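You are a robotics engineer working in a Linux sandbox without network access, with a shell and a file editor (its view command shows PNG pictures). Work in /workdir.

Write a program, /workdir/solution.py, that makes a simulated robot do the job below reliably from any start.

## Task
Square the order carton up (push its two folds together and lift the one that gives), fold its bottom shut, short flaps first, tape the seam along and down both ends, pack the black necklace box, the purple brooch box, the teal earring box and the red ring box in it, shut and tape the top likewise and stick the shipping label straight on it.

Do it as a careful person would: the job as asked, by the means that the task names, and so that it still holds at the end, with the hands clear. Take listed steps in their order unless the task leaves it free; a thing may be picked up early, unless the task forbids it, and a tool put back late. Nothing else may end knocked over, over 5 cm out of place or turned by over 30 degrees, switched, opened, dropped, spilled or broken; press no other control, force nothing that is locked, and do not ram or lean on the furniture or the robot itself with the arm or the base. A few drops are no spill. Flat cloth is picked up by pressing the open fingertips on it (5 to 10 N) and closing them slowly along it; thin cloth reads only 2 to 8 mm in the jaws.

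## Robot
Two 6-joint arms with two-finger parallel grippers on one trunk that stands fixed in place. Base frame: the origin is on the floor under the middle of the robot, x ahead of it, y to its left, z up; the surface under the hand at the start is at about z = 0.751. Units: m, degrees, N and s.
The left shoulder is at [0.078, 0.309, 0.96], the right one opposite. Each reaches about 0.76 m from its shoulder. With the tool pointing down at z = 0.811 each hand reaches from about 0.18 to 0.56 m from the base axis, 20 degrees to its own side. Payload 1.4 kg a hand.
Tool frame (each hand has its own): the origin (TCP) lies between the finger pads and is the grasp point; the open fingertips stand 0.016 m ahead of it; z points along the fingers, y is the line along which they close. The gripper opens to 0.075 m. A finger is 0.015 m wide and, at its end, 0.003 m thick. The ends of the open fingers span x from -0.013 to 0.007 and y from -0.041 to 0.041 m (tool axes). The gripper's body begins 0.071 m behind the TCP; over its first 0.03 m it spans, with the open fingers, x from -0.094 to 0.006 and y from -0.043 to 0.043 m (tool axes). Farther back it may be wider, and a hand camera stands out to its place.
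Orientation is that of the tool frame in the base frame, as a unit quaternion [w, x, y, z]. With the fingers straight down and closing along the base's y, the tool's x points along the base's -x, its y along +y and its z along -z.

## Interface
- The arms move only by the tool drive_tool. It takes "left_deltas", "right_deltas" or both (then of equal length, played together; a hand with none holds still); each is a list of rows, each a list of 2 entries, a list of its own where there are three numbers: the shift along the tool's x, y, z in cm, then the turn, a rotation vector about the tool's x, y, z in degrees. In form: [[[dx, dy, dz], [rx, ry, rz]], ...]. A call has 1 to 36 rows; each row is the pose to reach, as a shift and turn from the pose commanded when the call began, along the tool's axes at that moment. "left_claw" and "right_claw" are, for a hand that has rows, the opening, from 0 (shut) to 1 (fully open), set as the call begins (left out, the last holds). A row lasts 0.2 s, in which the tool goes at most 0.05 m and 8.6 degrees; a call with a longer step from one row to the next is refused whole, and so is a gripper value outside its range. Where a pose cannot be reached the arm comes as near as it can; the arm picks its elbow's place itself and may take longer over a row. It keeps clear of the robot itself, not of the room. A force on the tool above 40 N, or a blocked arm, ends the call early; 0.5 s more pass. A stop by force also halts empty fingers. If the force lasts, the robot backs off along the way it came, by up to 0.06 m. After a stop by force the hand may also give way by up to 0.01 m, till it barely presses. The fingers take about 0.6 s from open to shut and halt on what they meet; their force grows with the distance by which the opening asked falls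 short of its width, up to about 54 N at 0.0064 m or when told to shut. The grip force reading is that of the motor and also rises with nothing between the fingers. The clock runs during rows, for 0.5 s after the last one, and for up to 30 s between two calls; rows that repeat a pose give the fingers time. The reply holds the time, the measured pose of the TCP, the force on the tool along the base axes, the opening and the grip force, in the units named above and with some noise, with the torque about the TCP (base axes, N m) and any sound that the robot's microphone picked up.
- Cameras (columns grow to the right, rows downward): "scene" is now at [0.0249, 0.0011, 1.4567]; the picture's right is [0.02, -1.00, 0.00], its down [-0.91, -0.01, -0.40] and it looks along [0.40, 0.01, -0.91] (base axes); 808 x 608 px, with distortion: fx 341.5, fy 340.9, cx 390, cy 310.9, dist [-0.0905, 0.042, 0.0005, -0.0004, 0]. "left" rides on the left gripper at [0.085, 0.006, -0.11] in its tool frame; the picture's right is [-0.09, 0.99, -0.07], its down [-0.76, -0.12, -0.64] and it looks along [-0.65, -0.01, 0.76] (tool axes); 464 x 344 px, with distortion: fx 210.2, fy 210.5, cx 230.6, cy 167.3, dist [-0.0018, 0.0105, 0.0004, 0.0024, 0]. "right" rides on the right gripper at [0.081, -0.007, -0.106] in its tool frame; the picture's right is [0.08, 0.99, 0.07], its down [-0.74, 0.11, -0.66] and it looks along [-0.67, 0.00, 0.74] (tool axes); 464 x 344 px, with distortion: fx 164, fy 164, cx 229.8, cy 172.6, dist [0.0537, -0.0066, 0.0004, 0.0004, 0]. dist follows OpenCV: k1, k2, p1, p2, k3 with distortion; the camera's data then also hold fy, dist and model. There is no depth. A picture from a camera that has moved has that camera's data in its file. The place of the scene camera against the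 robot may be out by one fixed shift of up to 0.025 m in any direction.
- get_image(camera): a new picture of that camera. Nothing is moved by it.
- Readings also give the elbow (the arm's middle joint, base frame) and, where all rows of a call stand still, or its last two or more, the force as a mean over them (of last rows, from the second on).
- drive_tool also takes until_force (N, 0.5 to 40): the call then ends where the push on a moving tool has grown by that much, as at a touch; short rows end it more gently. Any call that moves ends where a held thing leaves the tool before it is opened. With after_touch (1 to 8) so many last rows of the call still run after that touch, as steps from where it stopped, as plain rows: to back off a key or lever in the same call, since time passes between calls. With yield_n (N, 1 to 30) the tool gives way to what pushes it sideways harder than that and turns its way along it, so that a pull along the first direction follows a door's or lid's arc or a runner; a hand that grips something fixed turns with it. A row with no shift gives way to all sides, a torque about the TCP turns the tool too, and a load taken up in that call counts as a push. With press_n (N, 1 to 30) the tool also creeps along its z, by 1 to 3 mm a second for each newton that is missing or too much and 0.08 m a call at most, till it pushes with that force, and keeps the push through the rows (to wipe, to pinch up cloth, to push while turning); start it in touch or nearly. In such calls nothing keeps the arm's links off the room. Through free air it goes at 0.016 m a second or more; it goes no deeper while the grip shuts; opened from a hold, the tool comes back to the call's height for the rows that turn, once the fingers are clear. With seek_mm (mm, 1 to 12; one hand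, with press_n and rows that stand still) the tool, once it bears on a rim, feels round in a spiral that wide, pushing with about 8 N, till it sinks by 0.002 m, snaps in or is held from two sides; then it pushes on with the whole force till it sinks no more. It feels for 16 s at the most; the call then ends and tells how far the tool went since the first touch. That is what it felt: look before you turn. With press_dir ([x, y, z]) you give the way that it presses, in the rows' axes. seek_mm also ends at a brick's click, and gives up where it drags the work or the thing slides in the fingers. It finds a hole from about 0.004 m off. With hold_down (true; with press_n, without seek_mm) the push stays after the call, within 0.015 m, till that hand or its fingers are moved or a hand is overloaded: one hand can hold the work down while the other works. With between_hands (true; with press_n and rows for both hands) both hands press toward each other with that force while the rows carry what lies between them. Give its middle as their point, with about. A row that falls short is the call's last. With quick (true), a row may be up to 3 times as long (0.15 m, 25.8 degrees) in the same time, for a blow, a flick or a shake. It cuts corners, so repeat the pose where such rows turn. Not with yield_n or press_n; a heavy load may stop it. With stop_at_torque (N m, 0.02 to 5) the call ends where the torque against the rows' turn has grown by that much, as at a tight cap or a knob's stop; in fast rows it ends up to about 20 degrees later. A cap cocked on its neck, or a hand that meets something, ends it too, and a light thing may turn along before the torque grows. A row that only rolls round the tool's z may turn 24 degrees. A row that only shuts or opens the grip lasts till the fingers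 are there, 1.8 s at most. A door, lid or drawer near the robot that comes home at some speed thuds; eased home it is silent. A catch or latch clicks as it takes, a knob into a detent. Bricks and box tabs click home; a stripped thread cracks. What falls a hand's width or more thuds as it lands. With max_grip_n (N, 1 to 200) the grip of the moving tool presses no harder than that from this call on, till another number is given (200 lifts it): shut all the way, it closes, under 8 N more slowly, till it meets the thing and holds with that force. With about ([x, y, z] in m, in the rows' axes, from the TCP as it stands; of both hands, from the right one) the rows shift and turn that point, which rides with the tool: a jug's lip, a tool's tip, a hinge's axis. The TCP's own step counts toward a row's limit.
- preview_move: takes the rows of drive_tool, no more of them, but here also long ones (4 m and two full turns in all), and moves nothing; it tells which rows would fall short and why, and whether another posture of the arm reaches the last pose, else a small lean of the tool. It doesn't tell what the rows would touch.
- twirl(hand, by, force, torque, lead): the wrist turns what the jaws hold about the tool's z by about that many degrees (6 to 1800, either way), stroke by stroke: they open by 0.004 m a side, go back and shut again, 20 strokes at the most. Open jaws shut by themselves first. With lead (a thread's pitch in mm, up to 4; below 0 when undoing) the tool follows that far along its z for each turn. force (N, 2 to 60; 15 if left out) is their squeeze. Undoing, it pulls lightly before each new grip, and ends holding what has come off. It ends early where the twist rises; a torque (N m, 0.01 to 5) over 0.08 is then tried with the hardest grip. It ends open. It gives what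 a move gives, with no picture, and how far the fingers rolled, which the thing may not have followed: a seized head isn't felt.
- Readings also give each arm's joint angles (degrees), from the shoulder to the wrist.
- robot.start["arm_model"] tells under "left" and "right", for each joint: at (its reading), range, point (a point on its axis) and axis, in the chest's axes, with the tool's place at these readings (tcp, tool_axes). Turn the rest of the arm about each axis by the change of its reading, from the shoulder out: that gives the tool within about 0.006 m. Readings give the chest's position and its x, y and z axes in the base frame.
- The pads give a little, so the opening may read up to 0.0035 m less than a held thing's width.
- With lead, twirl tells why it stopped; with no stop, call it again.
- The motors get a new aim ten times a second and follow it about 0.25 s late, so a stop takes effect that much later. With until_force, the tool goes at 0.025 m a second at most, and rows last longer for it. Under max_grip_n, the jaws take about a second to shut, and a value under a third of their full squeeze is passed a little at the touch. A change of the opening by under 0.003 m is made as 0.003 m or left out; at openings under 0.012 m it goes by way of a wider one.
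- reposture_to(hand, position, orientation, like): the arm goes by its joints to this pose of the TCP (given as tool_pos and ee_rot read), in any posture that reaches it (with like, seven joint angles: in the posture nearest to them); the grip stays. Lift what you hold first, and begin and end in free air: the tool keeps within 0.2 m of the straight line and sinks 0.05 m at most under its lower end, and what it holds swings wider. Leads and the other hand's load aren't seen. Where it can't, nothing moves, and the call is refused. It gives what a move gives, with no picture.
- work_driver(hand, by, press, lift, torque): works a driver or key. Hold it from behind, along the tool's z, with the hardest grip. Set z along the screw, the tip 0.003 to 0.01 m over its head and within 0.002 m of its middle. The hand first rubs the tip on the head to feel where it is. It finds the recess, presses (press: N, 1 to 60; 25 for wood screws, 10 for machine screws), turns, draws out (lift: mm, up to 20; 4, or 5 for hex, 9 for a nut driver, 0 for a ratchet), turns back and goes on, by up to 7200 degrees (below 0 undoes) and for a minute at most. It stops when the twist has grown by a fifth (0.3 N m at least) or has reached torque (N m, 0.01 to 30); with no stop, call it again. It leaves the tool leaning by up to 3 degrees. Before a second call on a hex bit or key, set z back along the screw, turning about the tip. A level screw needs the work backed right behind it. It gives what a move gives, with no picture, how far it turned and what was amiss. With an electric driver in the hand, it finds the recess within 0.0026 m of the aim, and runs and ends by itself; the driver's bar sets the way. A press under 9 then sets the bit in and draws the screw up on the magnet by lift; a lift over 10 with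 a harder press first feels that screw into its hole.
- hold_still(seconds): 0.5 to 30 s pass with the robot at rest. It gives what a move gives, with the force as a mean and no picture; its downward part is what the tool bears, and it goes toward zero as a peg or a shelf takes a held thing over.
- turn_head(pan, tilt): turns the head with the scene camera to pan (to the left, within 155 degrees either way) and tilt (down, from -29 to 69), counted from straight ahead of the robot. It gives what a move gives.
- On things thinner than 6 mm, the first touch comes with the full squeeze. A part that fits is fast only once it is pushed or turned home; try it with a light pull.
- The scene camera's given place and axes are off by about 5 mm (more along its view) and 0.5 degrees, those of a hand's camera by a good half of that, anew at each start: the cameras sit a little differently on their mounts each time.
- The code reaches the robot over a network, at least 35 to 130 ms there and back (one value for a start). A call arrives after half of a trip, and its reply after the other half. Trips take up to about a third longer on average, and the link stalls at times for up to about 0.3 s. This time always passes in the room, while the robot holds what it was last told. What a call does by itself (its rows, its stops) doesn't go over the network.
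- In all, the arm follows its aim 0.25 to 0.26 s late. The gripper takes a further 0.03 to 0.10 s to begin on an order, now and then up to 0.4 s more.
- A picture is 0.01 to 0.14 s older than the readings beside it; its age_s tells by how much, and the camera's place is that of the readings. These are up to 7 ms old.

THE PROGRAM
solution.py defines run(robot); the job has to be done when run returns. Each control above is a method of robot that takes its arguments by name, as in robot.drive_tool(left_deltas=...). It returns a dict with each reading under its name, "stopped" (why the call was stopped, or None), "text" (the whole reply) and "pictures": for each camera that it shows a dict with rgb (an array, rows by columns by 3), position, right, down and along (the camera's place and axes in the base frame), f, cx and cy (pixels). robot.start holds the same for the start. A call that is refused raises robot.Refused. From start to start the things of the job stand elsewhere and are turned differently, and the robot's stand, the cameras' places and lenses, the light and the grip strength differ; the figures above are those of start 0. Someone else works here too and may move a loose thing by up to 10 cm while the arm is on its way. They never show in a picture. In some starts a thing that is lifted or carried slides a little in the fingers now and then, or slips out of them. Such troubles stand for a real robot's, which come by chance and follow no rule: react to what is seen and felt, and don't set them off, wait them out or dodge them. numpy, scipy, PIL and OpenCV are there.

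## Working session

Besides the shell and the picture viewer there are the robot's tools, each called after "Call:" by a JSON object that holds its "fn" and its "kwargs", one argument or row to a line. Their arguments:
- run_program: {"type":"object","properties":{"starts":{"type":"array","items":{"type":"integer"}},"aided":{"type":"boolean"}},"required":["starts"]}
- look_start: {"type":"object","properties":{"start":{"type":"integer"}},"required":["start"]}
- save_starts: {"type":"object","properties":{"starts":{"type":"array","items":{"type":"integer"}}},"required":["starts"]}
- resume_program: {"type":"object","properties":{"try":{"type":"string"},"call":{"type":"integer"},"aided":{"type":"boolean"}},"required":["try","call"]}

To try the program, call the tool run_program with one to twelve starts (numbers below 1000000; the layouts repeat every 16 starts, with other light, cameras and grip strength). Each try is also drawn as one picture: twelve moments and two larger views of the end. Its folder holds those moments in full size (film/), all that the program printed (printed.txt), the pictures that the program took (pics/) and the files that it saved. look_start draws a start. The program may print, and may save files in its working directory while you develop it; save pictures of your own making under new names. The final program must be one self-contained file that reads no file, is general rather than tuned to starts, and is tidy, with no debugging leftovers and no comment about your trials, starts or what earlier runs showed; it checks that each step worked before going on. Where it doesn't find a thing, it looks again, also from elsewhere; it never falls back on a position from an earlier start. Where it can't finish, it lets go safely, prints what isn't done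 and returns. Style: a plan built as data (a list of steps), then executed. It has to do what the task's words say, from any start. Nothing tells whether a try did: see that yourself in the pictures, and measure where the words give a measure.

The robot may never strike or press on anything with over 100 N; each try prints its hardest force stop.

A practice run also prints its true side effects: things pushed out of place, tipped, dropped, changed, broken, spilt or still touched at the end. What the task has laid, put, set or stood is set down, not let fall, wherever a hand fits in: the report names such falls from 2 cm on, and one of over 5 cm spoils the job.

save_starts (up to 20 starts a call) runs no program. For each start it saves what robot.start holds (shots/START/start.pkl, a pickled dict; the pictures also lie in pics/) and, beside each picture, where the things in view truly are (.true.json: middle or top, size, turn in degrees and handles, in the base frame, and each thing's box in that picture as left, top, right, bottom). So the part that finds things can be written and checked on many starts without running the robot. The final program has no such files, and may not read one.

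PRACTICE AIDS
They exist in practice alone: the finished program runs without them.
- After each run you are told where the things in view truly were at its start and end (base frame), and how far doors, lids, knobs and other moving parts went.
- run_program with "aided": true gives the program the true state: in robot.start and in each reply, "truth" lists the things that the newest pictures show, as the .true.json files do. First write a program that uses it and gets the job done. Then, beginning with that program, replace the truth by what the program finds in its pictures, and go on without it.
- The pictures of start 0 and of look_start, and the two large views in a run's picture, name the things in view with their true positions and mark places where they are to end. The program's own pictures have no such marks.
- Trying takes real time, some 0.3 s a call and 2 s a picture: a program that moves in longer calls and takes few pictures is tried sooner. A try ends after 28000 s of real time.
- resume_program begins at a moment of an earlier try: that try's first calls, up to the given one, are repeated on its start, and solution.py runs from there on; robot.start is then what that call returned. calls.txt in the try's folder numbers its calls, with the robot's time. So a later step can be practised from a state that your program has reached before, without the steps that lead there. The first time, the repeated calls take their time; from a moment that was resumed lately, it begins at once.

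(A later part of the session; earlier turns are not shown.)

```bash
cd /workdir && cat dev/kin.py dev/rig.py
```

```text
import math
from collections import namedtuple
from functools import partial
from itertools import pairwise, product

import cv2
import numpy as np
from scipy.optimize import least_squares
from scipy.sparse import csr_matrix
from scipy.spatial.distance import cdist
from scipy.spatial.transform import Rotation as Rot

X, Y, Z = np.eye(3)
HANDS = ("left", "right")
FULL_GAP = 0.075
TIP = np.array([0.0, 0.0, 0.015])


def cross(a, b):
    return np.array([a[1] * b[2] - a[2] * b[1], a[2] * b[0] - a[0] * b[2], a[0] * b[1] - a[1] * b[0]])


def unit(v):
    v = np.asarray(v, float)
    return v / np.linalg.norm(v)


def turn(axis, deg):
    """Rotation matrix about an axis."""
    x, y, z = unit(axis)
    k = np.array([[0, -z, y], [z, 0, -x], [-y, x, 0]])
    a = math.radians(deg)
    return np.eye(3) + math.sin(a) * k + (1 - math.cos(a)) * k @ k


def frame(z, x=None, y=None):
    """Tool axes (as columns) from the fingers' direction and one more axis."""
    z = unit(z)
    if x is None:
        x = cross(y, z)
    x = unit(np.asarray(x, float) - np.dot(x, z) * z)
    return np.column_stack([x, cross(z, x), z])


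def from_quat(q):
    return Rot.from_quat([q[1], q[2], q[3], q[0]]).as_matrix()


def to_quat(R):
    x, y, z, w = Rot.from_matrix(R).as_quat()
    return [float(w), float(x), float(y), float(z)]


def rotvec(R):
    return np.degrees(Rot.from_matrix(R).as_rotvec())


def from_rotvec(v):
    return Rot.from_rotvec(np.radians(v)).as_matrix()


class Kinematics:
    """Closed-form model of one arm. Joints: yaw, shoulder, elbow, pitch, swing, roll."""

    UPPER, FORE, BEND = 0.264, math.hypot(0.245, 0.06), math.degrees(math.atan2(0.06, 0.245))
    OUT, WRIST, TOOL = 0.02, 0.074, np.array([0.044, 0.0, 0.1663])
    R0 = np.array([[0.0, 0, 1], [0, 1, 0], [-1, 0, 0]])
    LOW = np.array([-148.0, -88, 2, -88, -88, -118])
    HIGH = np.array([148.0, 118, 175, 88, 88, 118])
    MASS = np.array([0.0, 1.2, 0.85, 0.45, 0.35, 0.55])

    def __init__(self, hand):
        self.side = 1 if hand == "left" else -1
        self.base = np.array([0.06, 0.3 * self.side, 0.96])

    def from_reading(self, j):
        s = self.side
        return np.array([-s * j[0], j[1], j[3], j[4], s * (j[5] - 90), -s * j[6]])

    def links(self, q):
        """Shoulder, elbow, pitch joint, wrist centre, TCP and the tool's axes."""
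        A = turn(Z, q[0])
        shoulder = self.base + A[:, 0] * self.OUT
        elbow = shoulder + A @ turn(Y, q[1])[:, 2] * self.UPPER
        pitch = elbow + A @ turn(Y, q[1] + q[2] - self.BEND)[:, 2] * self.FORE
        B = A @ turn(Y, q[1] + q[2] - 90 + q[3])
        wrist = pitch + B[:, 0] * self.WRIST
        R = B @ turn(Z, q[4]) @ turn(X, q[5]) @ self.R0
        return shoulder, elbow, pitch, wrist, wrist + R @ self.TOOL, R

    def pose(self, q):
        return self.links(q)[4:]

    def joints(self, p, R):
        """Joint angles for a pose. Where the arm is too short, the elbow's is under BEND."""
        w = p - R @ self.TOOL - self.base
        yaw = math.atan2(w[1], w[0])
        c, s = math.cos(yaw), math.sin(yaw)
        M = np.array([[c, s, 0], [-s, c, 0], [0, 0, 1]]) @ R @ self.R0.T
        swing = math.asin(max(-1, min(1, M[1, 0])))
        phi = math.atan2(-M[2, 0], M[0, 0])
        roll = math.atan2(-M[1, 2], M[1, 1])
        r = math.hypot(w[0], w[1]) - self.OUT - self.WRIST * math.cos(phi)
        h = w[2] + self.WRIST * math.sin(phi)
        k = (r * r + h * h - self.UPPER ** 2 - self.FORE ** 2) / (2 * self.UPPER * self.FORE)
        e = math.acos(max(k, -1)) if k < 1 else 2 * (1 - k)
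        shoulder = math.atan2(r, h) - math.atan2(self.FORE * math.sin(e), self.UPPER + self.FORE * k)
        q = np.degrees([yaw, shoulder, e, phi, swing, roll])
        q[2] += self.BEND
        q[3] = (q[3] - q[1] - q[2] + 270) % 360 - 180
        return q

    def margin(self, p, R, zero=0.0):
        """Degrees that the tightest joint has to spare; below zero the pose is out of reach."""
        q = self.joints(p, R)
        return float(min((q - zero - self.LOW).min(), (self.HIGH - q + zero).min(), (q[2] - self.BEND) / 2 - 4))

    def axes(self, q):
        """A point on each joint's axis, and its direction."""
        shoulder, elbow, pitch, wrist, _, R = self.links(q)
        across = turn(Z, q[0])[:, 1]
        return (np.array([self.base, shoulder, elbow, pitch, wrist, wrist]),
                np.array([Z, across, across, across, cross(wrist - pitch, across) / self.WRIST, R[:, 2]]))

    def jacobian(self, q, point):
        """Motion (m, rad) of a point on the tool per radian of each joint."""
        origins, axes = self.axes(q)
        return np.vstack([np.cross(axes, point - origins).T, axes.T])

    def weight(self, q):
        """Rough torque of the arm's own weight about each joint."""
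        origins, axes = self.axes(q)
        middles = np.vstack([origins[:1], (origins[1:4] + origins[2:5]) / 2, origins[5] + np.outer([0.03, 0.08], axes[5])])
        carried = np.cumsum(self.MASS[::-1])[::-1, None]
        moment = np.cumsum((self.MASS[:, None] * middles)[::-1], 0)[::-1] - carried * origins
        return 9.81 * (axes[:, 1] * moment[:, 0] - axes[:, 0] * moment[:, 1])


class Trouble(Exception):
    """A step cannot go on."""


def check(fine, otherwise):
    if not fine:
        raise Trouble(otherwise)


def blend(a, b, s):
    return a[0] + s * (b[0] - a[0]), from_rotvec(s * rotvec(b[1] @ a[1].T)) @ a[1]


def apart(a, b):
    return np.linalg.norm(a[0] - b[0]), math.degrees(math.acos(min(1, (np.sum(a[1] * b[1]) - 1) / 2)))


class Arm:
    """One arm: its readings, what they mean in the room, and what to command to get somewhere.

    The joints have zero errors, sag and play (so the tool is not where it is read), and they
    stick (so the reading trails the command). Both are taken out here.
    """

    USUAL = np.array([0.0, 10, 95, 75, 0, 0])
    SAG = np.array([0.0, 0.045, 0.04, 0.5, 0.45, 0.0])
    PLAY = np.array([0.14, 0.03, 0.03, 0.03, 0.05, 0.05])
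    STICK = np.array([0.24, 0.2, 0.21, 0.33, 0.36, 0.42])
    STICK_PER_NM = np.array([0.03, 0.066, 0.07, 0.15, 0.25, 0.2])
    GIVE = np.degrees(1 / np.array([80.0, 80, 80, 10, 10, 10]))

    def __init__(self, hand, start):
        self.hand = hand
        self.kin = Kinematics(hand)
        self.zero, self.shift = np.zeros(6), np.zeros(3)
        self.stick = np.ones(6)
        self.way = np.zeros(6)
        self.push, self.at = np.zeros(3), TIP
        self.weight, self.weight_at = 0.0, TIP
        self.read(start)
        model = start.get("arm_model")
        self.want = self.kin.from_reading(model[hand]["at"]) if model else self.q
        self.sent = self.kin.pose(self.want)
        self.claw = self.gap / FULL_GAP

    def read(self, reply):
        h = self.hand
        self.q = self.kin.from_reading(reply[h + "_joint angles"])
        self.force = np.array(reply.get(h + "_mean force", reply[h + "_wrist_force"]), float)
        self.gap = reply[h + "_finger_gap"]

    def set_errors(self, zero, shift):
        """The joints' zero errors, and by how much the tool is misplaced in the usual posture."""
        self.zero = zero
        self.shift = shift + self.kin.pose(self.USUAL)[0] - self.kin.pose(self.USUAL + zero)[0]

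    def true_pose(self, q, way):
        p, R = self.kin.pose(q + self.zero + self.SAG * self.kin.weight(q) - self.PLAY * way)
        return p + self.shift, R

    @property
    def pose(self):
        """Where the tool is."""
        return self.true_pose(self.bent, self.way)

    @property
    def bent(self):
        return self.q - self.SAG * self.strain(self.q, self.push)

    def strain(self, q, push):
        """Joint torques that bear the load and make the point `at` of the tool exert a force."""
        return self.levers(q, self.at) @ push + self.levers(q, self.weight_at)[:, 2] * self.weight

    def levers(self, q, point):
        p, R = self.kin.pose(q + self.zero)
        return self.kin.jacobian(q + self.zero, p + R @ point)[:3].T

    @property
    def felt(self):
        """The force that the point `at` exerts, judged by how far the joints give."""
        lag = self.lag(self.q)
        torque = (self.kin.joints(*self.sent) - self.q - 0.7 * self.way * lag) / self.GIVE - self.strain(self.q, np.zeros(3))
        trust = self.GIVE / lag
        return np.linalg.lstsq(self.levers(self.q, self.at) * trust[:, None], torque * trust, rcond=None)[0]

    @property
    def aim(self):
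        """Where the tool was told to be."""
        return self.true_pose(self.want, 0)

    def joints(self, pose):
        """The reading at which the tool truly has this pose."""
        q = self.kin.joints(pose[0] - self.shift, pose[1])
        if q[2] < self.kin.BEND:
            raise Trouble(f"the {self.hand} arm is too short for a move")
        return q - self.zero - self.SAG * self.kin.weight(q)

    def margin(self, pose):
        return self.kin.margin(pose[0] - self.shift, pose[1], self.zero)

    def lag(self, q):
        return self.stick * (self.STICK + self.STICK_PER_NM * np.abs(self.kin.weight(q) - self.strain(q, self.push)))

    def ahead(self, q, push):
        """The joint angles to command so that the soft joints come to q while the tool pushes."""
        return q + (self.GIVE + self.SAG) * self.strain(q, push)

    def commands(self, path, pushes=None):
        """Poses to command so that the readings follow a path of joint angles while the tool pushes."""
        poses = []
        for q, self.push in zip(path, pushes or [self.push] * len(path)):
            self.way = np.clip(self.way + (q - self.want) / 0.08, -1, 1)
            self.want = q
            lead = self.ahead(q, self.push) + self.way * (self.lag(q) + self.PLAY)
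            within = np.clip(lead, self.kin.LOW + 0.3, self.kin.HIGH - 0.3)
            if np.abs(within - lead).max() > 4:
                raise Trouble(f"a joint of the {self.hand} arm would pass its end")
            poses.append(self.kin.pose(within))
        return poses


class Rig:
    """Moves of both arms, given as true poses in the base frame."""

    def __init__(self, robot):
        self.robot = robot
        self.arm = {h: Arm(h, robot.start) for h in HANDS}
        self.mount = {c: np.zeros(6) for c in ("scene",) + HANDS}
        self.reply = robot.start
        self.seat = {h: self.camera_seat(h, robot.start) for h in HANDS if h in robot.start.get("pictures", ())}

    @staticmethod
    def camera_seat(hand, start):
        """The tool's pose in the axes of its camera."""
        view, axes = View(start["pictures"][hand]), Rot.from_quat(np.roll(start[hand + "_ee_rot"], -1)).as_matrix()
        return (start[hand + "_tool_pos"] - view.p) @ view.R, view.R.T @ axes

    def take(self, reply):
        self.reply = reply
        for arm in self.arm.values():
            arm.read(reply)
        return reply

    def send(self, poses, claws, **options):
        """One call of drive_tool. Returns why it was stopped, or None."""
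        for h, path in poses.items():
            p0, R0 = self.arm[h].sent
            options[h + "_deltas"] = [[(100 * R0.T @ (p - p0)).tolist(), rotvec(R0.T @ R).tolist()] for p, R in path]
            if h in claws:
                options[h + "_claw"] = self.arm[h].claw = float(np.clip(claws[h], 0, 1))
            if any(d > 0.049 or a > 8.5 for d, a in map(apart, [(p0, R0)] + path, path)):
                options["quick"] = True
        reply = self.take(self.robot.drive_tool(**options))
        for h, path in poses.items():
            self.arm[h].sent = path[-1]
        after_call(self, options, reply)
        stopped = reply["stopped"] or ("out of reach" in reply["text"] and "out of reach") or None
        if stopped:
            for h in poses:
                self.regain(h)
        return stopped

    def regain(self, hand):
        """After a stop the commanded pose is unknown: command the present one afresh."""
        arm = self.arm[hand]
        arm.want, arm.way, arm.push = arm.q, np.zeros(6), np.zeros(3)
        arm.sent = arm.kin.pose(arm.q)
        try:
            self.take(self.robot.reposture_to(hand=hand, position=arm.sent[0].tolist(), orientation=to_quat(arm.sent[1]),
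                                              like=list(self.reply[hand + "_joint angles"])))
            after_call(self, {hand + "_deltas": 0}, self.reply)
        except self.robot.Refused as e:
            log("regain refused", e)

    def play(self, paths, claws=None, push=None, **options):
        """Follow lists of joint angles, one per row."""
        n = max(len(path) for path in paths.values())
        before = {h: (self.arm[h].want, self.arm[h].way, self.arm[h].push) for h in paths}
        try:
            poses = {h: self.arm[h].commands(list(path) + [path[-1]] * (n - len(path)), (push or {}).get(h)) for h, path in paths.items()}
        except Trouble:
            for h, state in before.items():
                self.arm[h].want, self.arm[h].way, self.arm[h].push = state
            raise
        for i in range(0, n, 36):
            stopped = self.send({h: path[i:i + 36] for h, path in poses.items()}, {} if i else claws or {}, **options)
            if stopped:
                return stopped
        return None

    def line(self, goals, step=0.025, claws=None, rest=0, spin=7.5, push=None, **options):
        """Straight moves through lists of poses; the hands pass their k-th poses together.

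        push gives the force that a hand exerts at each pose, or at the last one.
        """
        goals = {h: g if isinstance(g, list) else [g] for h, g in goals.items()}
        legs = max(len(g) for g in goals.values())
        goals = {h: [self.arm[h].aim] + g + g[-1:] * (legs - len(g)) for h, g in goals.items()}
        rows = [max(1, *(math.ceil(max(d / step, a / spin) - 0.05) for d, a in (apart(*g[k:k + 2]) for g in goals.values())))
                for k in range(legs)]
        marks = [(k, (i + 1) / n) for k, n in enumerate(rows) for i in range(n)] + [(legs - 1, 1.0)] * rest
        paths = {h: [self.arm[h].joints(blend(g[k], g[k + 1], s)) for k, s in marks] for h, g in goals.items()}
        pushes = {}
        for h, force in (push or {}).items():
            if isinstance(force, list):
                force = [self.arm[h].push] + force
                pushes[h] = [force[k] + s * (force[k + 1] - force[k]) for k, s in marks]
            else:
                pushes[h] = list(np.linspace(self.arm[h].push, force, len(marks) + 1)[1:])
        return self.play(paths, claws, pushes, **options)

    def swing(self, goals, claws=None, step=0.05, spin=16):
        """Moves through free air that are straight in the joints; goals are poses or joint angles."""
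        goals = {h: g if isinstance(g, list) else [g] for h, g in goals.items()}
        paths = {h: [self.arm[h].want] for h in goals}
        for k in range(max(len(g) for g in goals.values())):
            to = {h: g[min(k, len(g) - 1)] for h, g in goals.items()}
            to = {h: self.arm[h].joints(g) if isinstance(g, tuple) else g for h, g in to.items()}
            n = 1
            for h in goals:
                poses = [self.arm[h].kin.pose(q) for q in np.linspace(paths[h][-1], to[h], 7)]
                n = max(n, *(math.ceil(6 * max(d / step, a / spin)) for d, a in map(apart, poses, poses[1:])))
            for h in goals:
                paths[h] += list(np.linspace(paths[h][-1], to[h], n + 1)[1:])
        return self.play({h: path[1:] for h, path in paths.items()}, claws)

    def settle(self, *hands, within=0.0012, tries=2):
        """In free air, take out what sticking joints have left of the last move."""
        for _ in range(tries):
            poses = {}
            for h in hands:
                arm = self.arm[h]
                miss = arm.want + arm.PLAY * arm.way - arm.q
                if np.linalg.norm(arm.kin.pose(arm.q + miss)[0] - arm.kin.pose(arm.q)[0]) > within:
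                    lag, lead = arm.lag(arm.q), arm.kin.joints(*arm.sent) - arm.q
                    moving = np.abs(miss) > 0.08
                    way = np.sign(miss)
                    lead = np.where(moving, miss + np.where(lead * way > 0.6 * lag, lead, 0.85 * way * lag), lead)
                    poses[h] = [arm.kin.pose(np.clip(arm.q + np.clip(lead, -2.5, 2.5), arm.kin.LOW + 0.3, arm.kin.HIGH - 0.3))]
            if not poses or self.send(poses, {}):
                return

    def grip(self, claws, rows=1, **options):
        return self.send({h: [self.arm[h].sent] * rows for h in claws}, claws, **options)

    def look(self, camera):
        """A picture, with the camera's place put right."""
        reply = self.robot.get_image(camera=camera)
        view = View(reply["pictures"][camera])
        view.camera = camera
        if camera in HANDS:
            arm, (p, R) = self.arm[camera], self.seat[camera]
            arm.q = arm.kin.joints(view.p + view.R @ p, view.R @ R)
            view.reading = arm.q, arm.bent, arm.way
        self.correct(view)
        after_look(self, view, reply)
        return view

    def correct(self, view):
        p, R = view.given
        slip = self.mount[view.camera]
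        p, R = p + R @ slip[:3], R @ from_rotvec(slip[3:])
        if view.camera in HANDS:
            arm, (q, bent, way) = self.arm[view.camera], view.reading
            (p0, R0), (p1, R1) = arm.kin.pose(q), arm.true_pose(bent, way)
            p, R = p1 + R1 @ R0.T @ (p - p0), R1 @ R0.T @ R
            view.tool = p1, R1
        view.p, view.R = p, R
```

```bash
cd /workdir && cat dev/room.py dev/job.py
```

```text
# ---------------------------------------------------------------- shapes and clearances


def block(centre, axes, size):
    """A box as one row of numbers: middle, axes, half sizes."""
    return np.r_[centre, np.ravel(axes), np.asarray(size) / 2]


def distances(points, blocks):
    """Distance of each point from the nearest block; below zero inside one."""
    axes = blocks[:, 3:12].reshape(-1, 3, 3)
    over = np.abs(points @ axes - np.einsum("ni,nij->nj", blocks[:, :3], axes)[:, None]) - blocks[:, None, 12:]
    outside = np.maximum(over, 0)
    return (np.sqrt(np.einsum("nmi,nmi->nm", outside, outside)) + np.minimum(over.max(2), 0)).min(0)


def skin(sections, spacing=0.011):
    """Points on a body given by its sections (z, x from, x to, y from, y to)."""
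    points = []
    for a, b in zip(sections, sections[1:]):
        for z, x0, x1, y0, y1 in np.linspace(a, b, math.ceil(np.abs(np.subtract(a, b)).max() / spacing) + 1):
            xs, ys = (np.linspace(lo, hi, math.ceil((hi - lo) / spacing) + 1) for lo, hi in ((x0, x1), (y0, y1)))
            points += [(x, y, z) for x in xs for y in ys if x in (x0, x1) or y in (y0, y1)]
    return np.unique(np.round(points, 5), axis=0)


FINGER = skin([(0.015, -0.008, 0.007, 0, 0.003), (0, -0.02, 0.007, 0, 0.006), (-0.02, -0.04, 0.007, 0, 0.012),
               (-0.038, -0.06, 0.007, 0, 0.021), (-0.052, -0.095, 0.007, 0, 0.03)])
PALM = skin([(-0.057, -0.095, 0.007, -0.045, 0.045), (-0.085, -0.095, 0.007, -0.045, 0.045)], 0.016)
KNOBS = np.array([(-0.044, 0, z, 0.031) for z in (-0.1, -0.125, -0.15, -0.175)]
                 + [(x, 0, -0.122, 0.012) for x in (0, 0.02, 0.04, 0.06)] + [(0.095, 0, -0.123, 0.021)])


def hand_balls(pose, gap):
    """The gripper and its camera as balls (x, y, z, radius)."""
    finger = FINGER + [0, gap / 2, 0]
    points = np.vstack([finger, finger * [1, -1, 1], PALM])
    balls = np.vstack([np.c_[points, np.zeros(len(points))], KNOBS])
    balls[:, :3] = balls[:, :3] @ pose[1].T + pose[0]
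    return balls


def link_balls(kin, q):
    """Upper arm, forearm and wrist as balls."""
    shoulder, elbow, pitch, wrist, _, _ = kin.links(q)
    across = turn(Z, q[0])[:, 1]
    corner = elbow + 0.06 * turn(across, kin.BEND - 90) @ unit(pitch - elbow)
    motor = wrist + 0.063 * cross(wrist - pitch, across) / kin.WRIST
    return np.vstack([np.linspace(np.r_[a, ra], np.r_[b, rb], n) for a, ra, b, rb, n in (
        ((shoulder + elbow) / 2, 0.04, elbow, 0.05, 4), (corner, 0.045, pitch, 0.04, 8), (pitch, 0.042, motor, 0.032, 3),
        (wrist, 0.032, motor, 0.032, 3), (motor, 0.032, motor + (pitch - wrist) * 0.6, 0.036, 2))])


def filled(blocks, spacing=0.025):
    """Points all over some blocks."""
    points = []
    for b in blocks:
        grid = np.meshgrid(*(np.linspace(-h, h, math.ceil(2 * h / spacing) + 1) if h > 0.002 else [0] for h in b[12:]))
        points.append(b[:3] + np.reshape(grid, (3, -1)).T @ b[3:12].reshape(3, 3).T)
    return np.vstack(points)


def tune(cost, usual, spread, rounds=7, batch=30):
    """The values near the usual ones for which a cost is least, and that cost."""
    usual, spread = np.array(usual, float), np.array(spread, float)
    dice = np.random.default_rng(0)
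    tried = [(cost(usual), np.zeros(len(usual)))]
    width = np.full(len(usual), 1.2)
    for k in range(rounds if tried[0][0] > 0.02 else 0):
        for _ in range(batch if k else 2 * batch):
            x = tried[dice.integers(min(len(tried), 4)) if k else 0][1] + width * dice.standard_normal(len(usual))
            if k == 0 or 0.1 * x @ x < tried[3][0]:
                tried.append((cost(usual + x * spread) + 0.1 * x @ x, x))
        tried.sort(key=lambda t: t[0])
        width = 0.4 * width + 0.4 * np.std([x for _, x in tried[:6]], 0)
    total, x = tried[0]
    return usual + x * spread, total - 0.1 * x @ x


class Room:
    """What stands around, and moves that keep clear of it."""

    def __init__(self, rig, level):
        self.rig, self.level = rig, level
        self.things = {"table": [block([0.9, 0, level - 0.1], np.eye(3), [1.6, 3, 0.2])],
                       "robot": [block([0.035, 0, 0.85], np.eye(3), [0.23, 0.85, 0.086]),
                                 block([-0.04, 0, 1.2], np.eye(3), [0.08, 0.08, 0.62]),
                                 block([0.02, 0, 1.46], np.eye(3), [0.14, 0.16, 0.12])]}
        self.load = {h: np.zeros((0, 3)) for h in HANDS}

    def blocks(self, skip=()):
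        return np.vstack([b for name, b in self.things.items() if name not in skip])

    def space(self, points, name):
        """How far some points of a thing lie from all others, which count as reaching down through the table."""
        blocks = self.blocks([name, "table"])
        blocks[:, [2, 14]] += [-0.1, 0.1]
        return distances(points.reshape(-1, 3), blocks).reshape(points.shape[:-1])

    def carry(self, hand, name):
        """From now on a thing rides with a hand."""
        p, R = self.rig.arm[hand].pose
        self.load[hand] = (filled(self.things.pop(name)) - p) @ R

    def drop(self, hand):
        self.load[hand] = np.zeros((0, 3))

    def balls(self, hand, q, gap=None):
        arm = self.rig.arm[hand]
        p, R = pose = arm.true_pose(q, 0)
        load = self.load[hand] @ R.T + p
        return np.vstack([link_balls(arm.kin, q + arm.zero) + np.r_[arm.shift, 0], np.c_[load, np.zeros(len(load))],
                          hand_balls(pose, arm.gap if gap is None else gap)])

    @staticmethod
    def between(a, b):
        """Clearance between two arms, beyond what the robot itself insists on."""
        a, b = (s[(s[:, 3] > 0) | (np.arange(len(s)) % 3 == 0)] for s in (a, b))
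        ra, rb = (s[:, 3] + 0.03 * (s[:, 3] >= 0.04) for s in (a, b))
        return (cdist(a[:, :3], b[:, :3]) - ra[:, None] - rb).min() - 0.012

    def other(self, hand):
        hand = HANDS[1 - HANDS.index(hand)]
        return self.balls(hand, self.rig.arm[hand].want)

    def squeeze(self, poses, gap, blocks, want=0.02, snug=None):
        """How awkward some hands' poses are: 0 with room and reach to spare, about 4 with none.

        The whole arm should keep `want` from the blocks; `snug` ones may be near the fingertips.
        """
        cost, shapes = 0.0, []
        for hand, pose in poses.items():
            arm = self.rig.arm[hand]
            spare = arm.margin(pose)
            cost += 4 * max(0, 1 - spare / 12) ** 2
            if spare <= 0:
                cost += 8
                continue
            balls = self.balls(hand, arm.joints(pose), gap[hand] if isinstance(gap, dict) else gap)
            shapes.append(balls)
            cost += 4 * max(0, 1 - (distances(balls[:, :3], blocks) - balls[:, 3]).min() / want) ** 2
            if snug is not None:
                behind = np.clip(np.abs((balls[:, :3] - pose[0]) @ pose[1][:, 2] - TIP[2]) / 4 - 0.007, -0.005, 0.012)
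                cost += 4 * max(0, (behind + balls[:, 3] - distances(balls[:, :3], snug)).max() / 0.012) ** 2
        if len(shapes) == 2:
            cost += 4 * max(0, 1 - self.between(*shapes) / 0.025) ** 2
        return cost

    def route(self, hand, goal, gap):
        """Joint angles to pass on a clear way to the goal."""
        arm, blocks, other = self.rig.arm[hand], self.blocks(), self.other(hand)

        def clearance(q):
            balls = self.balls(hand, q, gap)
            return min((distances(balls[:, :3], blocks) - balls[:, 3]).min(), self.between(balls, other))

        def length(a, b):
            return np.linalg.norm((a - b) * [0.008, 0.008, 0.007, 0.0045, 0.0035, 0.0025])

        ends = [(q, clearance(q) - 0.003) for q in (arm.want, goal)]

        def clear(a, b):
            n = 2 + int(length(a, b) / 0.025)
            for s in sorted(np.arange(1, n + 1), key=lambda i: -(i & -i) - n * (i == n)):
                q = a + (b - a) * s / n
                if clearance(q) < min(0.03, *(c + 0.1 * length(q, e) for e, c in ends)):
                    return False
            return True

        if clear(arm.want, goal):
            return [goal]
        dice = np.random.default_rng(0)
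        trees = [[arm.want]], [[goal]]
        for tree in trees:
            p, R = arm.true_pose(tree[0][0], 0)
            for up in (0.03, 0.07, 0.12):
                if arm.margin((p + up * Z, R)) > 1 and clear(tree[-1][-1], arm.joints((p + up * Z, R))):
                    tree.append(tree[-1] + [arm.joints((p + up * Z, R))])
        found = [a + b[::-1] for a, b in product(*trees) if clear(a[-1], b[-1])]
        for k in range(0 if found else 1500):
            q = arm.want + dice.random() * (goal - arm.want) + [0, -8, -4, 0, 0, 0]
            q = np.clip(q + dice.standard_normal(6) * min(12 + k / 8, 35), arm.kin.LOW + 5, arm.kin.HIGH - 5)
            links = []
            for tree in trees:
                near = min(tree, key=lambda chain: length(chain[-1], q) + 0.05 * len(chain))
                for stop in (q, near[-1] + (q - near[-1]) * min(0.5, 0.08 / length(q, near[-1]))):
                    if stop[2] > 20 and clear(near[-1], stop):
                        tree.append(near + [stop])
                        links += [tree[-1]] if stop is q else []
                        break
            if len(links) == 2:
                found.append(links[0] + links[1][-2::-1])
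                if len(found) == 5:
                    break
        if not found:
            raise Trouble(f"the {hand} arm finds no clear way")
        return min(found, key=lambda chain: sum(map(length, chain, chain[1:])))[1:]

    def go(self, hand, goal, claw=None):
        """Through free air to a pose or to joint angles."""
        arm = self.rig.arm[hand]
        goal = arm.joints(goal) if isinstance(goal, tuple) else np.array(goal, float)
        gap = max(arm.gap, FULL_GAP * (claw or 0))
        for _ in range(2):
            step = 0.035 if len(self.load[hand]) else 0.05
            if not self.rig.swing({hand: self.route(hand, goal, gap)}, {} if claw is None else {hand: claw}, step):
                return
        raise Trouble(f"the {hand} arm was stopped on its way")


# ---------------------------------------------------------------- the things of the job

LENGTH, WIDTH, DEPTH, FLAP, CARD = 0.21, 0.145, 0.095, 0.073, 0.003
LABEL, FEEDER = (0.114, 0.076, 0.0), (0.118, 0.12, 0.075)
BOXES = {"black necklace box": (0.125, 0.042, 0.028), "purple brooch box": (0.085, 0.054, 0.032),
         "teal earring box": (0.07, 0.05, 0.03), "red ring box": (0.048, 0.048, 0.04)}


class Block:
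    """A box, the label or its feeder."""

    def __init__(self, p, R, size):
        self.p, self.R, self.size = np.array(p, float), R, np.array(size)

    def blocks(self):
        return np.array([block(self.p, self.R, self.size)])


class Carton:
    """The carton's place and shape.

    Its x runs along the long walls and its z toward the end being worked on (end 0).
    Sides 0 and 2 are the long ones. Flap angles count inward from straight on.
    """

    def __init__(self, p, R, skew=90.0, flaps=0.0):
        self.p, self.R, self.skew = np.array(p, float), R, skew
        self.flaps = np.zeros((2, 4)) + flaps

    @property
    def place(self):
        return np.array([*self.p[:2], bearing(self.R[:, 0])])

    @property
    def lid(self):
        """The middle of the shut flaps' upper face."""
        return self.p + (DEPTH / 2 + 0.002) * Z

    def moved(self, x, y, yaw):
        return Carton([x, y, self.p[2]], turn(Z, yaw - bearing(self.R[:, 0])) @ self.R, self.skew, self.flaps)

    def folded(self, *angles):
        return Carton(self.p, self.R, self.skew, [angles, self.flaps[1]])

    def sheared(self, skew):
        """With the walls at another angle, side 0 staying where it is."""
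        new = Carton(self.p, self.R, skew, self.flaps)
        return Carton(self.p + self.corners()[0] - new.corners()[0], self.R, skew, self.flaps)

    def corners(self):
        """The middles of the four creases between the walls; 0 and 2 are the two folds."""
        u, d = self.R[:, 0] * LENGTH / 2, self.R @ turn(Z, self.skew)[:, 0] * WIDTH / 2
        return self.p + np.array([-u - d, u - d, u + d, d - u])

    def side(self, i):
        """The middle of a wall's inner face, the way it runs and the way out."""
        corners = self.corners()
        a, b = corners[i % 4], corners[(i + 1) % 4]
        along = unit(b - a)
        return (a + b) / 2, along, cross(along, self.R[:, 2])

    def hinge(self, i, end=0):
        middle, _, out = self.side(i)
        return middle + out * CARD / 2 + self.R[:, 2] * (1 - 2 * end) * (DEPTH / 2 - 0.0035 * (i % 2))

    def flap(self, i, end=0, angle=None):
        """The way from a flap's hinge to its free edge, and the way its outer face looks."""
        a = math.radians(self.flaps[end, i] if angle is None else angle)
        up, out = self.R[:, 2] * (1 - 2 * end), self.side(i)[2]
        return up * math.cos(a) - out * math.sin(a), up * math.sin(a) + out * math.cos(a)

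    def blocks(self):
        """Four walls, the four flaps of end 0, the four of end 1."""
        walls, flaps = [], [[], []]
        for i in range(4):
            middle, along, out = self.side(i)
            span = (LENGTH, WIDTH)[i % 2]
            walls.append(block(middle + out * CARD / 2, np.c_[along, self.R[:, 2], out], [span, DEPTH - 0.007 * (i % 2), CARD]))
            for end in (0, 1):
                run, face = self.flap(i, end)
                flaps[end].append(block(self.hinge(i, end) + run * FLAP / 2, np.c_[along, run, face], [span - 0.005, FLAP, CARD]))
        return np.array(walls + flaps[0] + flaps[1])


class Gun:
    """The tape gun. Its origin is the middle of the roll; x runs from the handle to the nose, z to the hub."""

    ROLLER, TEETH, HANDLE = np.array([0.1025, -0.0585, 0]), np.array([0.093, -0.033, 0]), np.array([-0.125, -0.025, 0])
    HUB, GROOVE = np.array([0, 0, 0.025]), 0.035

    def __init__(self, p, R):
        self.p, self.R = p, R

    def at(self, local):
        return self.p + local @ self.R.T

    def blocks(self):
        return np.array([block(self.at(self.HANDLE), self.R, [0.135, 0.024, 0.04]),
                         block(self.at([0.072, -0.035, 0]), self.R @ turn(Z, -38), [0.1, 0.034, 0.058])]
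                        + [block(self.p, self.R @ turn(Z, a), [0.105, 0.052, 0.058]) for a in (0, 45, 90, 135)])


# ---------------------------------------------------------------- the job's state and common moves

DOWN = frame(-Z, x=-X)
LEVEL = np.array([1.0, 1.0, 0.0])
NONE = np.zeros(3)
PARK = {"left": np.array([25.0, 0, 95, 70, 0, 0]), "right": np.array([-45.0, 0, 95, 70, 0, 0])}

# The carton's places (x, y, yaw) at which both arms have the most reach to spare.
FOR_THE_BOTTOM, FOR_PACKING, FOR_THE_TOP = (0.42, -0.195, -49), (0.415, -0.32, -83), (0.458, -0.21, -48)


def bearing(v):
    return math.degrees(math.atan2(v[1], v[0]))


def other_hand(hand):
    return HANDS[1 - HANDS.index(hand)]


def raised(pose, by):
    return pose[0] + by * Z, pose[1]


def backed(pose, by):
    return pose[0] - by * pose[1][:, 2], pose[1]


def leaning(way, pitch):
    """Axes of a hand that points down and, by some degrees, along a level direction."""
    return turn(cross(way, Z), pitch) @ frame(-Z, x=-way)


def touch(point, toward, R, gap=0.0):
    """The pose in which the fingertips' foremost corner in a direction lies at a point."""
    n = np.tanh(8 * toward @ R)
    return point - R @ [0.0075 * n[0] - 0.0005, (gap / 2 + 0.003) * n[1], TIP[2]], R


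class Job:
    """The robot, what it knows of the room, and the moves that all steps share."""

    def __init__(self, robot):
        self.rig = Rig(robot)
        self.arm = self.rig.arm
        self.room = self.carton = self.gun = self.gun_home = self.held = None
        self.boxes, self.tries = {}, 0

    def move(self, goals, **options):
        """Straight moves, given as poses by hand or as a list of such."""
        if isinstance(goals, list):
            goals = {h: [g[h] for g in goals] for h in goals[0]}
        push = {h: self.arm[h].push for h in goals}
        stopped = self.rig.line(goals, **options)
        if stopped and "left the tool" in stopped and not any(len(self.room.load[h]) for h in goals):
            push.update(options.get("push", {}))
            goals, push = ({h: v[-1] if isinstance(v, list) else v for h, v in by_hand.items()} for by_hand in (goals, push))
            stopped = self.rig.line(goals, **{**options, "push": push})
        check(not stopped, f"a move was stopped ({stopped})")

    def go(self, hand, goal, gap=None):
        self.room.go(hand, goal, None if gap is None else gap / FULL_GAP)

    def jaws(self, hands, gap, **options):
        self.rig.grip({h: gap / FULL_GAP for h in ([hands] if isinstance(hands, str) else hands)}, **options)

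    def bear(self, **forces):
        """Change what the hands push with, where they are."""
        self.move({h: self.arm[h].aim for h in forces}, rest=2, push=forces)

    def park(self, *hands):
        for hand in hands or HANDS:
            if np.abs(self.arm[hand].want - PARK[hand]).max() > 3:
                self.go(hand, PARK[hand])

    def heard(self, sound):
        return sound in self.rig.reply["text"].partition("heard")[2].partition("\n")[0]

    def expect(self, carton):
        self.carton = carton
        self.room.things["carton"] = carton.blocks()
        return carton

    def note(self, name, thing):
        self.boxes[name] = thing
        self.room.things[name] = thing.blocks()
        return thing

    def crowding(self, thing, name="carton", want=0.03):
        """How near a thing would come to the others: 0 with room to spare, 4 in touch."""
        return 4 * max(0, 1 - self.room.space(filled(thing.blocks(), 0.04), name).min() / want) ** 2
```

```bash
cd /workdir && cat dev/erect.py
```

```text
# ---------------------------------------------------------------- squaring the carton up and turning it over

FLAT, FLAT_GYRATION = (LENGTH + WIDTH, DEPTH + 2 * FLAP), 0.124
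OPENING = [0, 20, 12, 0.03, 65, 28], [0.01, 12, 12, 0.018, 8, 6]
OPENED, AJAR, SHEARED = 87.0, 31.0, 147.0


def opening_hands(c, x, angle, off=0.0, up=0.0):
    """The left fingers lean away from their fold and stop the lower layer; the right ones overhang theirs and lift the upper."""
    u, v = c.R[:, 0], -c.R[:, 2]
    R = turn(v, -np.interp(angle, [50, 90], [19, 37])) @ leaning(v, x[1])
    S = turn(v, 3 - max(0, angle - 40) * 0.35) @ leaning(v, x[2])
    foot = c.corners()[0] + x[0] * v + (up - CARD) * Z + (np.interp(angle, [AJAR + 5, 80], [0, abs(x[3])]) - 0.007) * u
    edge = foot + (LENGTH + 0.001) * u + turn(v, -angle) @ u * WIDTH - np.interp(angle, [0, 10, 20, 45], [-0.001, 0, 0.004, 0.012]) * Z
    return {"left": (foot - off * u - R @ [0.007 * np.tanh(x[1] / 5), -0.003, TIP[2]], R),
            "right": (edge + off * u - S @ [0.007 * np.tanh(x[2] / 5), 0.003, TIP[2]], S)}


def flap_grasp(c, way, tilt, off=0.0):
    """The left hand's pose on the edge of the back wall's bottom flap."""
    R = c.R @ frame(turn(Y, -way) @ -Z, x=-X)
    return c.hinge(2) + c.R @ [-0.005, 0, FLAP - 0.011 + off] - off * R[:, 2], R @ turn(X, tilt)


def opening_cost(job, c, x, want=0.012):
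    """How awkward it is to open a flat carton and then take hold of it."""
    room, blocks = job.room, job.room.blocks(["carton", "table"])
    opened = c.sheared(AJAR)
    return (sum(room.squeeze(opening_hands(c, x, *key), 0, blocks, want) for key in ((0, 0.008), (AJAR, 0.01), (60,), (OPENED,)))
            + sum(room.squeeze({"left": flap_grasp(opened, *x[4:], off)}, 0.035, blocks, want) for off in (0, 0.027))
            + 100 * max(0, abs(x[0]) - 0.03, abs(x[3]) - 0.06) + max(0, max(*x[1:3], x[5], x[4] - 40) - 35) / 3)


def opening_plan(job):
    return tune(partial(opening_cost, job, job.carton), *OPENING, 5, 15)


def pushed(place, push):
    """Where the flat carton (x, y, yaw) gets to, and with it the fingertip that pushes it, and the way of the push.

    A push is: the edge, how far aside from its middle, and how far.
    """
    edge, aside, far = push.T
    first, bend = np.radians(place[..., 2] + 90 * edge), -aside * far / FLAT_GYRATION ** 2
    middle, way = place[..., 0] + 1j * place[..., 1] + far * np.exp(1j * (first + bend / 2)), np.exp(1j * (first + bend))
    finger = middle + way * (1j * aside - np.where(edge % 2, FLAT[1], FLAT[0]) / 2)
    return [np.stack([v.real, v.imag, last], -1) for v, last in ((middle, place[..., 2] + np.degrees(bend)), (finger, 0 * far), (way, 0 * far))]


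def gulf(a, b):
    """How far apart two places (x, y, yaw) of the carton are."""
    return np.linalg.norm((a - b) * [1, 1, 0.003], axis=-1)


def opening_place(job):
    """A place near the flat carton at which it can be opened."""
    c = job.carton

    def cost(place, x, want):
        return opening_cost(job, c.moved(*place), x, want) + 2 * job.crowding(c.moved(*place)) + 12 * gulf(place, c.place)

    place, _ = tune(lambda x: cost(x, OPENING[0], 0.025), [0.435, -0.25, -97], [0.025, 0.06, 11], 5, 30)
    return tune(lambda x: cost(x[:3], x[3:], 0.022), [*place, *OPENING[0]], [0.012, 0.012, 6, *OPENING[1]], 8, 20)[0][:3]


def first_pushes(job, goal):
    """The pushes with which the shortest ways of the flat carton to a goal begin."""
    pushes = np.array([(edge, aside * (FLAT[1 - edge % 2] / 2 - 0.025), far)
                       for edge, aside, far in product(range(4), np.linspace(-1, 1, 9), (0.012, 0.025, 0.04, 0.06, 0.085))])
    rim = np.array([(edge, aside * FLAT[1 - edge % 2] / 2, 0) for edge, aside in product(range(4), np.linspace(-1, 1, 7)[1:])])

    def space(points):
        return job.room.space(points + job.room.level * Z, "carton")

    places, spent, first, best = np.array([job.carton.place]), np.zeros(1), None, np.full(len(pushes), np.inf)
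    for _ in range(4):
        before, push = places.repeat(len(pushes), 0), np.tile(pushes, (len(places), 1))
        first = np.arange(len(pushes)) if first is None else first.repeat(len(pushes))
        (_, start, way), (places, end, _) = pushed(before, push * LEVEL), pushed(before, push)
        outlines = [pushed(p[:, None], np.tile(rim.T[..., None], len(p)).transpose(1, 2, 0))[1] for p in (places, (before + places) / 2)]
        faults = [0.012 - space(outline).min(1) for outline in outlines] + [0.022 - space(start - 0.015 * way), 0.36 - places[:, 0]]
        faults += [limit for p in (start - 0.015 * way, end) for limit in (0.245 - p[:, 0], p[:, 0] - 0.64)]
        spent = spent.repeat(len(pushes)) + 0.005 + 0.08 * gulf(places, before) + 4 * np.maximum(faults, 0).sum(0)
        score = spent + gulf(places, goal)
        np.minimum.at(best, first, score)
        order = score.argsort()
        keep = order[np.sort(np.unique(np.round(places[order] / [0.015, 0.015, 6]), axis=0, return_index=True)[1])[:40]]
        places, spent, first = places[keep], spent[keep], first[keep]
    return pushes[best.argsort()], np.sort(best)


def place_flat_carton(job):
    """Push the flat carton by its edges till both hands have room at its folds."""
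    room, goal = job.room, None
    for _ in range(10):
        c, blocks = job.carton, room.blocks(["carton", "table"])
        awkward = opening_plan(job)[1] if c.skew < 20 else 0
        if awkward < 1.2:
            return
        if goal is None:
            goal = opening_place(job)
            log('   goal', c.place, goal)
        pushes, scores = first_pushes(job, goal)
        if scores[0] > gulf(goal, c.place) and awkward < 6 or gulf(goal, c.place) < 0.01:
            return

        def finger(push, x, s, off=0.0, up=0.0):
            _, point, way = pushed(c.place, push * [1, 1, s])
            R = turn(Y, -x[0]) @ turn(X, x[1]) @ turn(Z, x[2]) @ DOWN
            return touch(point - off * way, way, R)[0] * LEVEL + touch((room.level + 0.001 + up) * Z, -Z, R)[0] * Z, R

        plans, keys = [], ((0, 0.012, 0.04), (0, 0.012), (0.5,), (1, 0.008))
        for push, score in zip(pushes, scores):
            if len(plans) == 12 or any(plan[0] < score + 0.005 for plan in plans):
                break
            hand = "left" if pushed(c.place, push)[1][1] > -0.02 else "right"
            x, cost = tune(lambda x: sum(room.squeeze({hand: finger(push, x, *key)}, 0, blocks, 0.015) for key in keys),
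                           [10, 0, 0], [12, 8, 35], 4, 12)
            plans.append((score + cost / 100, hand, push, x))
        _, hand, push, x = min(plans, key=lambda plan: plan[0])
        log('   push', hand, push, x, len(plans), '->', pushed(c.place, push)[0])
        job.go(hand, finger(push, x, 0, 0.012, 0.04), 0)
        job.move({hand: [finger(push, x, 0, 0.012)] + [finger(push, x, s) for s in np.linspace(0, 1, 5)]}, step=0.01)
        job.move({hand: [finger(push, x, 1, 0.008), finger(push, x, 1, 0.008, 0.04)]})
        job.expect(c.moved(*pushed(c.place, push)[0]))
        job.park(hand)
        see_carton(job)
    raise Trouble("the flat carton does not get to a free place")


def open_carton(job):
    """Push the two folds together and lift the one that gives."""
    c = job.carton
    if c.skew > 20:
        return
    x, _ = opening_plan(job)
    u, hands = c.R[:, 0], partial(opening_hands, c, x)
    start, hard = max(0, c.skew - 3), 14 + 3 * job.tries

    def lift(angles, step, stop, down, push, **options):
        job.move([hands(a) for a in angles], step=step, push={"left": stop * u - down * Z, "right": push}, **options)

    job.go("left", hands(start, 0.005, 0.05)["left"], 0)
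    job.go("right", hands(start, 0.013, 0.05)["right"], 0)
    check(np.linalg.norm(see_carton(job).p - c.p) < 0.008, "the carton has been moved")
    job.move({"left": hands(start, 0.003, 0.012)["left"], "right": hands(start, 0.013, 0.015)["right"]}, step=0.015)
    job.move({"left": hands(start)["left"], "right": hands(start, 0.013)["right"]}, step=0.005, push={"left": -6 * Z})
    lift([start], 0.005, 0, 6, NONE, rest=1)
    lift([start], 0.005, 5, 6, -7 * u, rest=4)
    lift([start + 4.7], 0.002, hard, 6, -(hard + 3) * u)
    lift([start + 9.5], 0.003, hard, 6, -(hard + 3) * u)
    lift([start + 15, start + 20], 0.006, 7, 3, -8 * u)
    lift(np.linspace(start + 25, 40, 4), 0.013, 4, 0, -4 * u - Z)
    lift(np.linspace(45, OPENED, 9), 0.013, 2, 0, -2 * u - Z)
    lift(np.linspace(OPENED, AJAR, 12), 0.008, 0, 0, NONE)
    job.move([hands(AJAR, 0.01), hands(AJAR, 0.01, 0.04)])
    job.expect(c.sheared(AJAR))
    job.park()
    check(see_carton(job).skew > 20, "the carton has not opened")


def stand_carton_up(job):
    """Take the opened carton by its upper bottom flap and stand it on its top flaps."""
    room, c = job.room, job.carton
    if c.R[2, 2] > 0.9:
        return

    def poses(x):
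        end = Carton([x[2], x[3], room.level + DEPTH / 2 + FLAP], turn(Z, x[4]), c.skew)
        down = flap_grasp(end, x[0], 0)
        return end, flap_grasp(c, *x[:2], 0.027), flap_grasp(c, *x[:2]), raised(down, 0.04), down

    def cost(x):
        end, *keys = poses(x)
        return sum(room.squeeze({"left": pose}, 0.035, blocks) for pose in keys) + job.crowding(end)

    blocks = room.blocks(["carton"])
    end, before, grasp, above, down = poses(tune(cost, [62, 26, 0.43, -0.2, -50], [8, 6, 0.025, 0.03, 15])[0])
    job.go("left", before, 0.034)
    job.move({"left": grasp}, step=0.012)
    job.move({"left": raised(grasp, 0.012)}, step=0.004, claws={"left": 0})
    job.move({"left": [(grasp[0] + 0.15 * Z, blend(grasp, down, 0.3)[1]), above]})
    job.move({"left": down}, step=0.01)
    job.jaws("left", 0.03)
    job.move({"left": backed(above, 0.01)})
    job.expect(end)
    job.park()
    check(see_carton(job).R[2, 2] > 0.9, "the carton does not stand")


def square_carton(job):
    """Each hand takes a short flap, and they shear the walls so far past square that they spring back to it."""
    room, far = job.room, SHEARED
    for _ in range(4):
        c = job.carton
        if abs(c.skew - 89) < 6:
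            return

        def state(x, s):
            keys = [[c.skew, *c.p[:2], bearing(c.R[:, 0]), *x[0:2]], [far, *x[2:7]], [90, *x[7:12]]]
            skew, *place, yaw, left, right = (np.interp(s, [0, 1, 2], values) for values in np.transpose(keys))
            return Carton([*place, c.p[2]], turn(Z, yaw), skew), {"left": (3, left, x[12]), "right": (1, right, x[13])}

        def hands(x, s, up=0.0):
            m, grips = state(x, s)
            along = m.side(1)[1]
            return {h: (m.hinge(i) + (FLAP - 0.012 + up) * Z + aside * along, leaning(along, pitch)) for h, (i, pitch, aside) in grips.items()}

        def cost(x):
            return (sum(room.squeeze(hands(x, s, up), up, blocks) for s, up in ((0, 0.045), (0.5, 0.012), (1, 0.012), (2, 0.04)))
                    + sum(job.crowding(state(x, s)[0]) for s in (0.5, 1, 1.5, 2)))

        blocks = room.blocks(["carton"])
        x, _ = tune(cost, [30, 20, 0.42, -0.2, 20 - far, 30, 20, 0.43, -0.2, -75, 30, 20, 0, 0],
                    [15, 15, 0.02, 0.025, 15, 15, 15, 0.02, 0.02, 12, 15, 15, 0.008, 0.008], 8, 24)
        for hand in HANDS:
            job.go(hand, hands(x, 0, 0.045)[hand], 0.04)
        job.move(hands(x, 0), step=0.02)
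        job.jaws(HANDS, 0)
        job.move([hands(x, s, 0.012) for s in np.r_[0:1:14j, 1.125:2:8j]] + [hands(x, 2)], step=0.02)
        job.jaws(HANDS, 0.024)
        job.move(hands(x, 2, 0.04))
        job.expect(state(x, 2)[0])
        job.park()
        skew = see_carton(job).skew
        far = np.clip(far + 90 - skew if (far > 90) == (skew < 90) else 180 - far + skew - 90, 20, 160)
    raise Trouble("the carton does not stay square")


def turn_carton_over(job):
    """Clamp the carton between two fingertips, lift it so that it swings round, and lay it on its taped end."""
    room, c = job.room, job.carton
    out, deep, end, clamp = 0.066, 0.078, LENGTH / 2 + CARD, 5.5

    def state(x, s, off=0.0):
        """From 0 to 1 the carton is lifted, till 2 carried, till 3 laid down."""
        k = np.interp(s, [0.5, 2], [0, 1])
        K, foot = turn(Z, x[12] * k) @ c.R, np.r_[c.p[:2], room.level]
        R = K @ turn(Y, np.interp(s, [0, 0.4, 0.8, 1, 2, 3], [0, 18, 46, 100, 100, 180]))
        up = foot - out * c.R[:, 0] + np.interp(s, [0, 1], [0.17 - deep, 0.215]) * Z
        arc = turn(Y, np.interp(s, [2, 3], [-85, 0])) @ [end + out, 0, deep] - end * X
        down = [x[13], x[14], room.level + np.interp(s, [2, 2.1], [0.03, 0])] + turn(Z, x[12]) @ c.R @ arc
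        axle, across, hands = up + np.interp(s, [1, 2], [0, 1]) * (down - up), K[:, 1], {}
        for hand, side, (first, last) in zip(HANDS, (1, -1), x[:12].reshape(2, 2, 3)):
            lean, pitch, roll = first + k * (last - first)
            axes = K @ turn(Y, -pitch) @ turn(X, -side * lean) @ DOWN @ turn(Z, side * roll)
            hands[hand] = touch(axle + side * across * (WIDTH / 2 + CARD + off), -side * across, axes)
        return Carton(axle + R @ [out, 0, deep - 0.05], R, c.skew, c.flaps), across, hands

    def cost(x):
        keys = [state(x, *key) for key in ((0, 0), (0, 0.02), (1, 0), (2, 0), (3, 0), (3, 0.02))]
        return sum(room.squeeze(hands, 0, blocks, snug=m.blocks()) for m, _, hands in keys) + sum(job.crowding(m) for m, _, _ in keys[2:5])

    def carry(stages, force, **options):
        _, across, hands = zip(*(state(x, s) for s in stages))
        job.move(list(hands), step=0.02, spin=8, **options,
                 push={h: [force * (0.08 * Z - side * n) for n in across] for h, side in zip(HANDS, (1, -1))})

    blocks = room.blocks(["carton"])
    x, _ = tune(cost, [42, 50, -18, 42, 40, -18, 42, 12, -16, 42, 35, -16, 32, 0.465, -0.2], [5, 12, 3] * 4 + [10, 0.012, 0.015], 8, 20)
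    for hand in HANDS:
        job.go(hand, state(x, 0, 0.02)[2][hand], 0)
    carry([0], 0)
    carry([0], clamp, rest=2)
    for a, b in pairwise([0, 0.4, 0.8, 1, 2, 2.1, 2.3, 2.5, 2.75, 3]):
        carry(np.linspace(a, b, round((b - a) / 0.05) + 1)[1:], clamp)
    carry([3], 0, rest=2)
    over, _, hands = state(x, 3, 0.025)
    job.move(hands, step=0.02)
    job.expect(Carton([*over.p[:2], room.level + DEPTH / 2 + CARD / 2], over.R @ turn(Y, 180), 90, [[0] * 4, [90] * 4]))
    job.park()
    see_carton(job)
```

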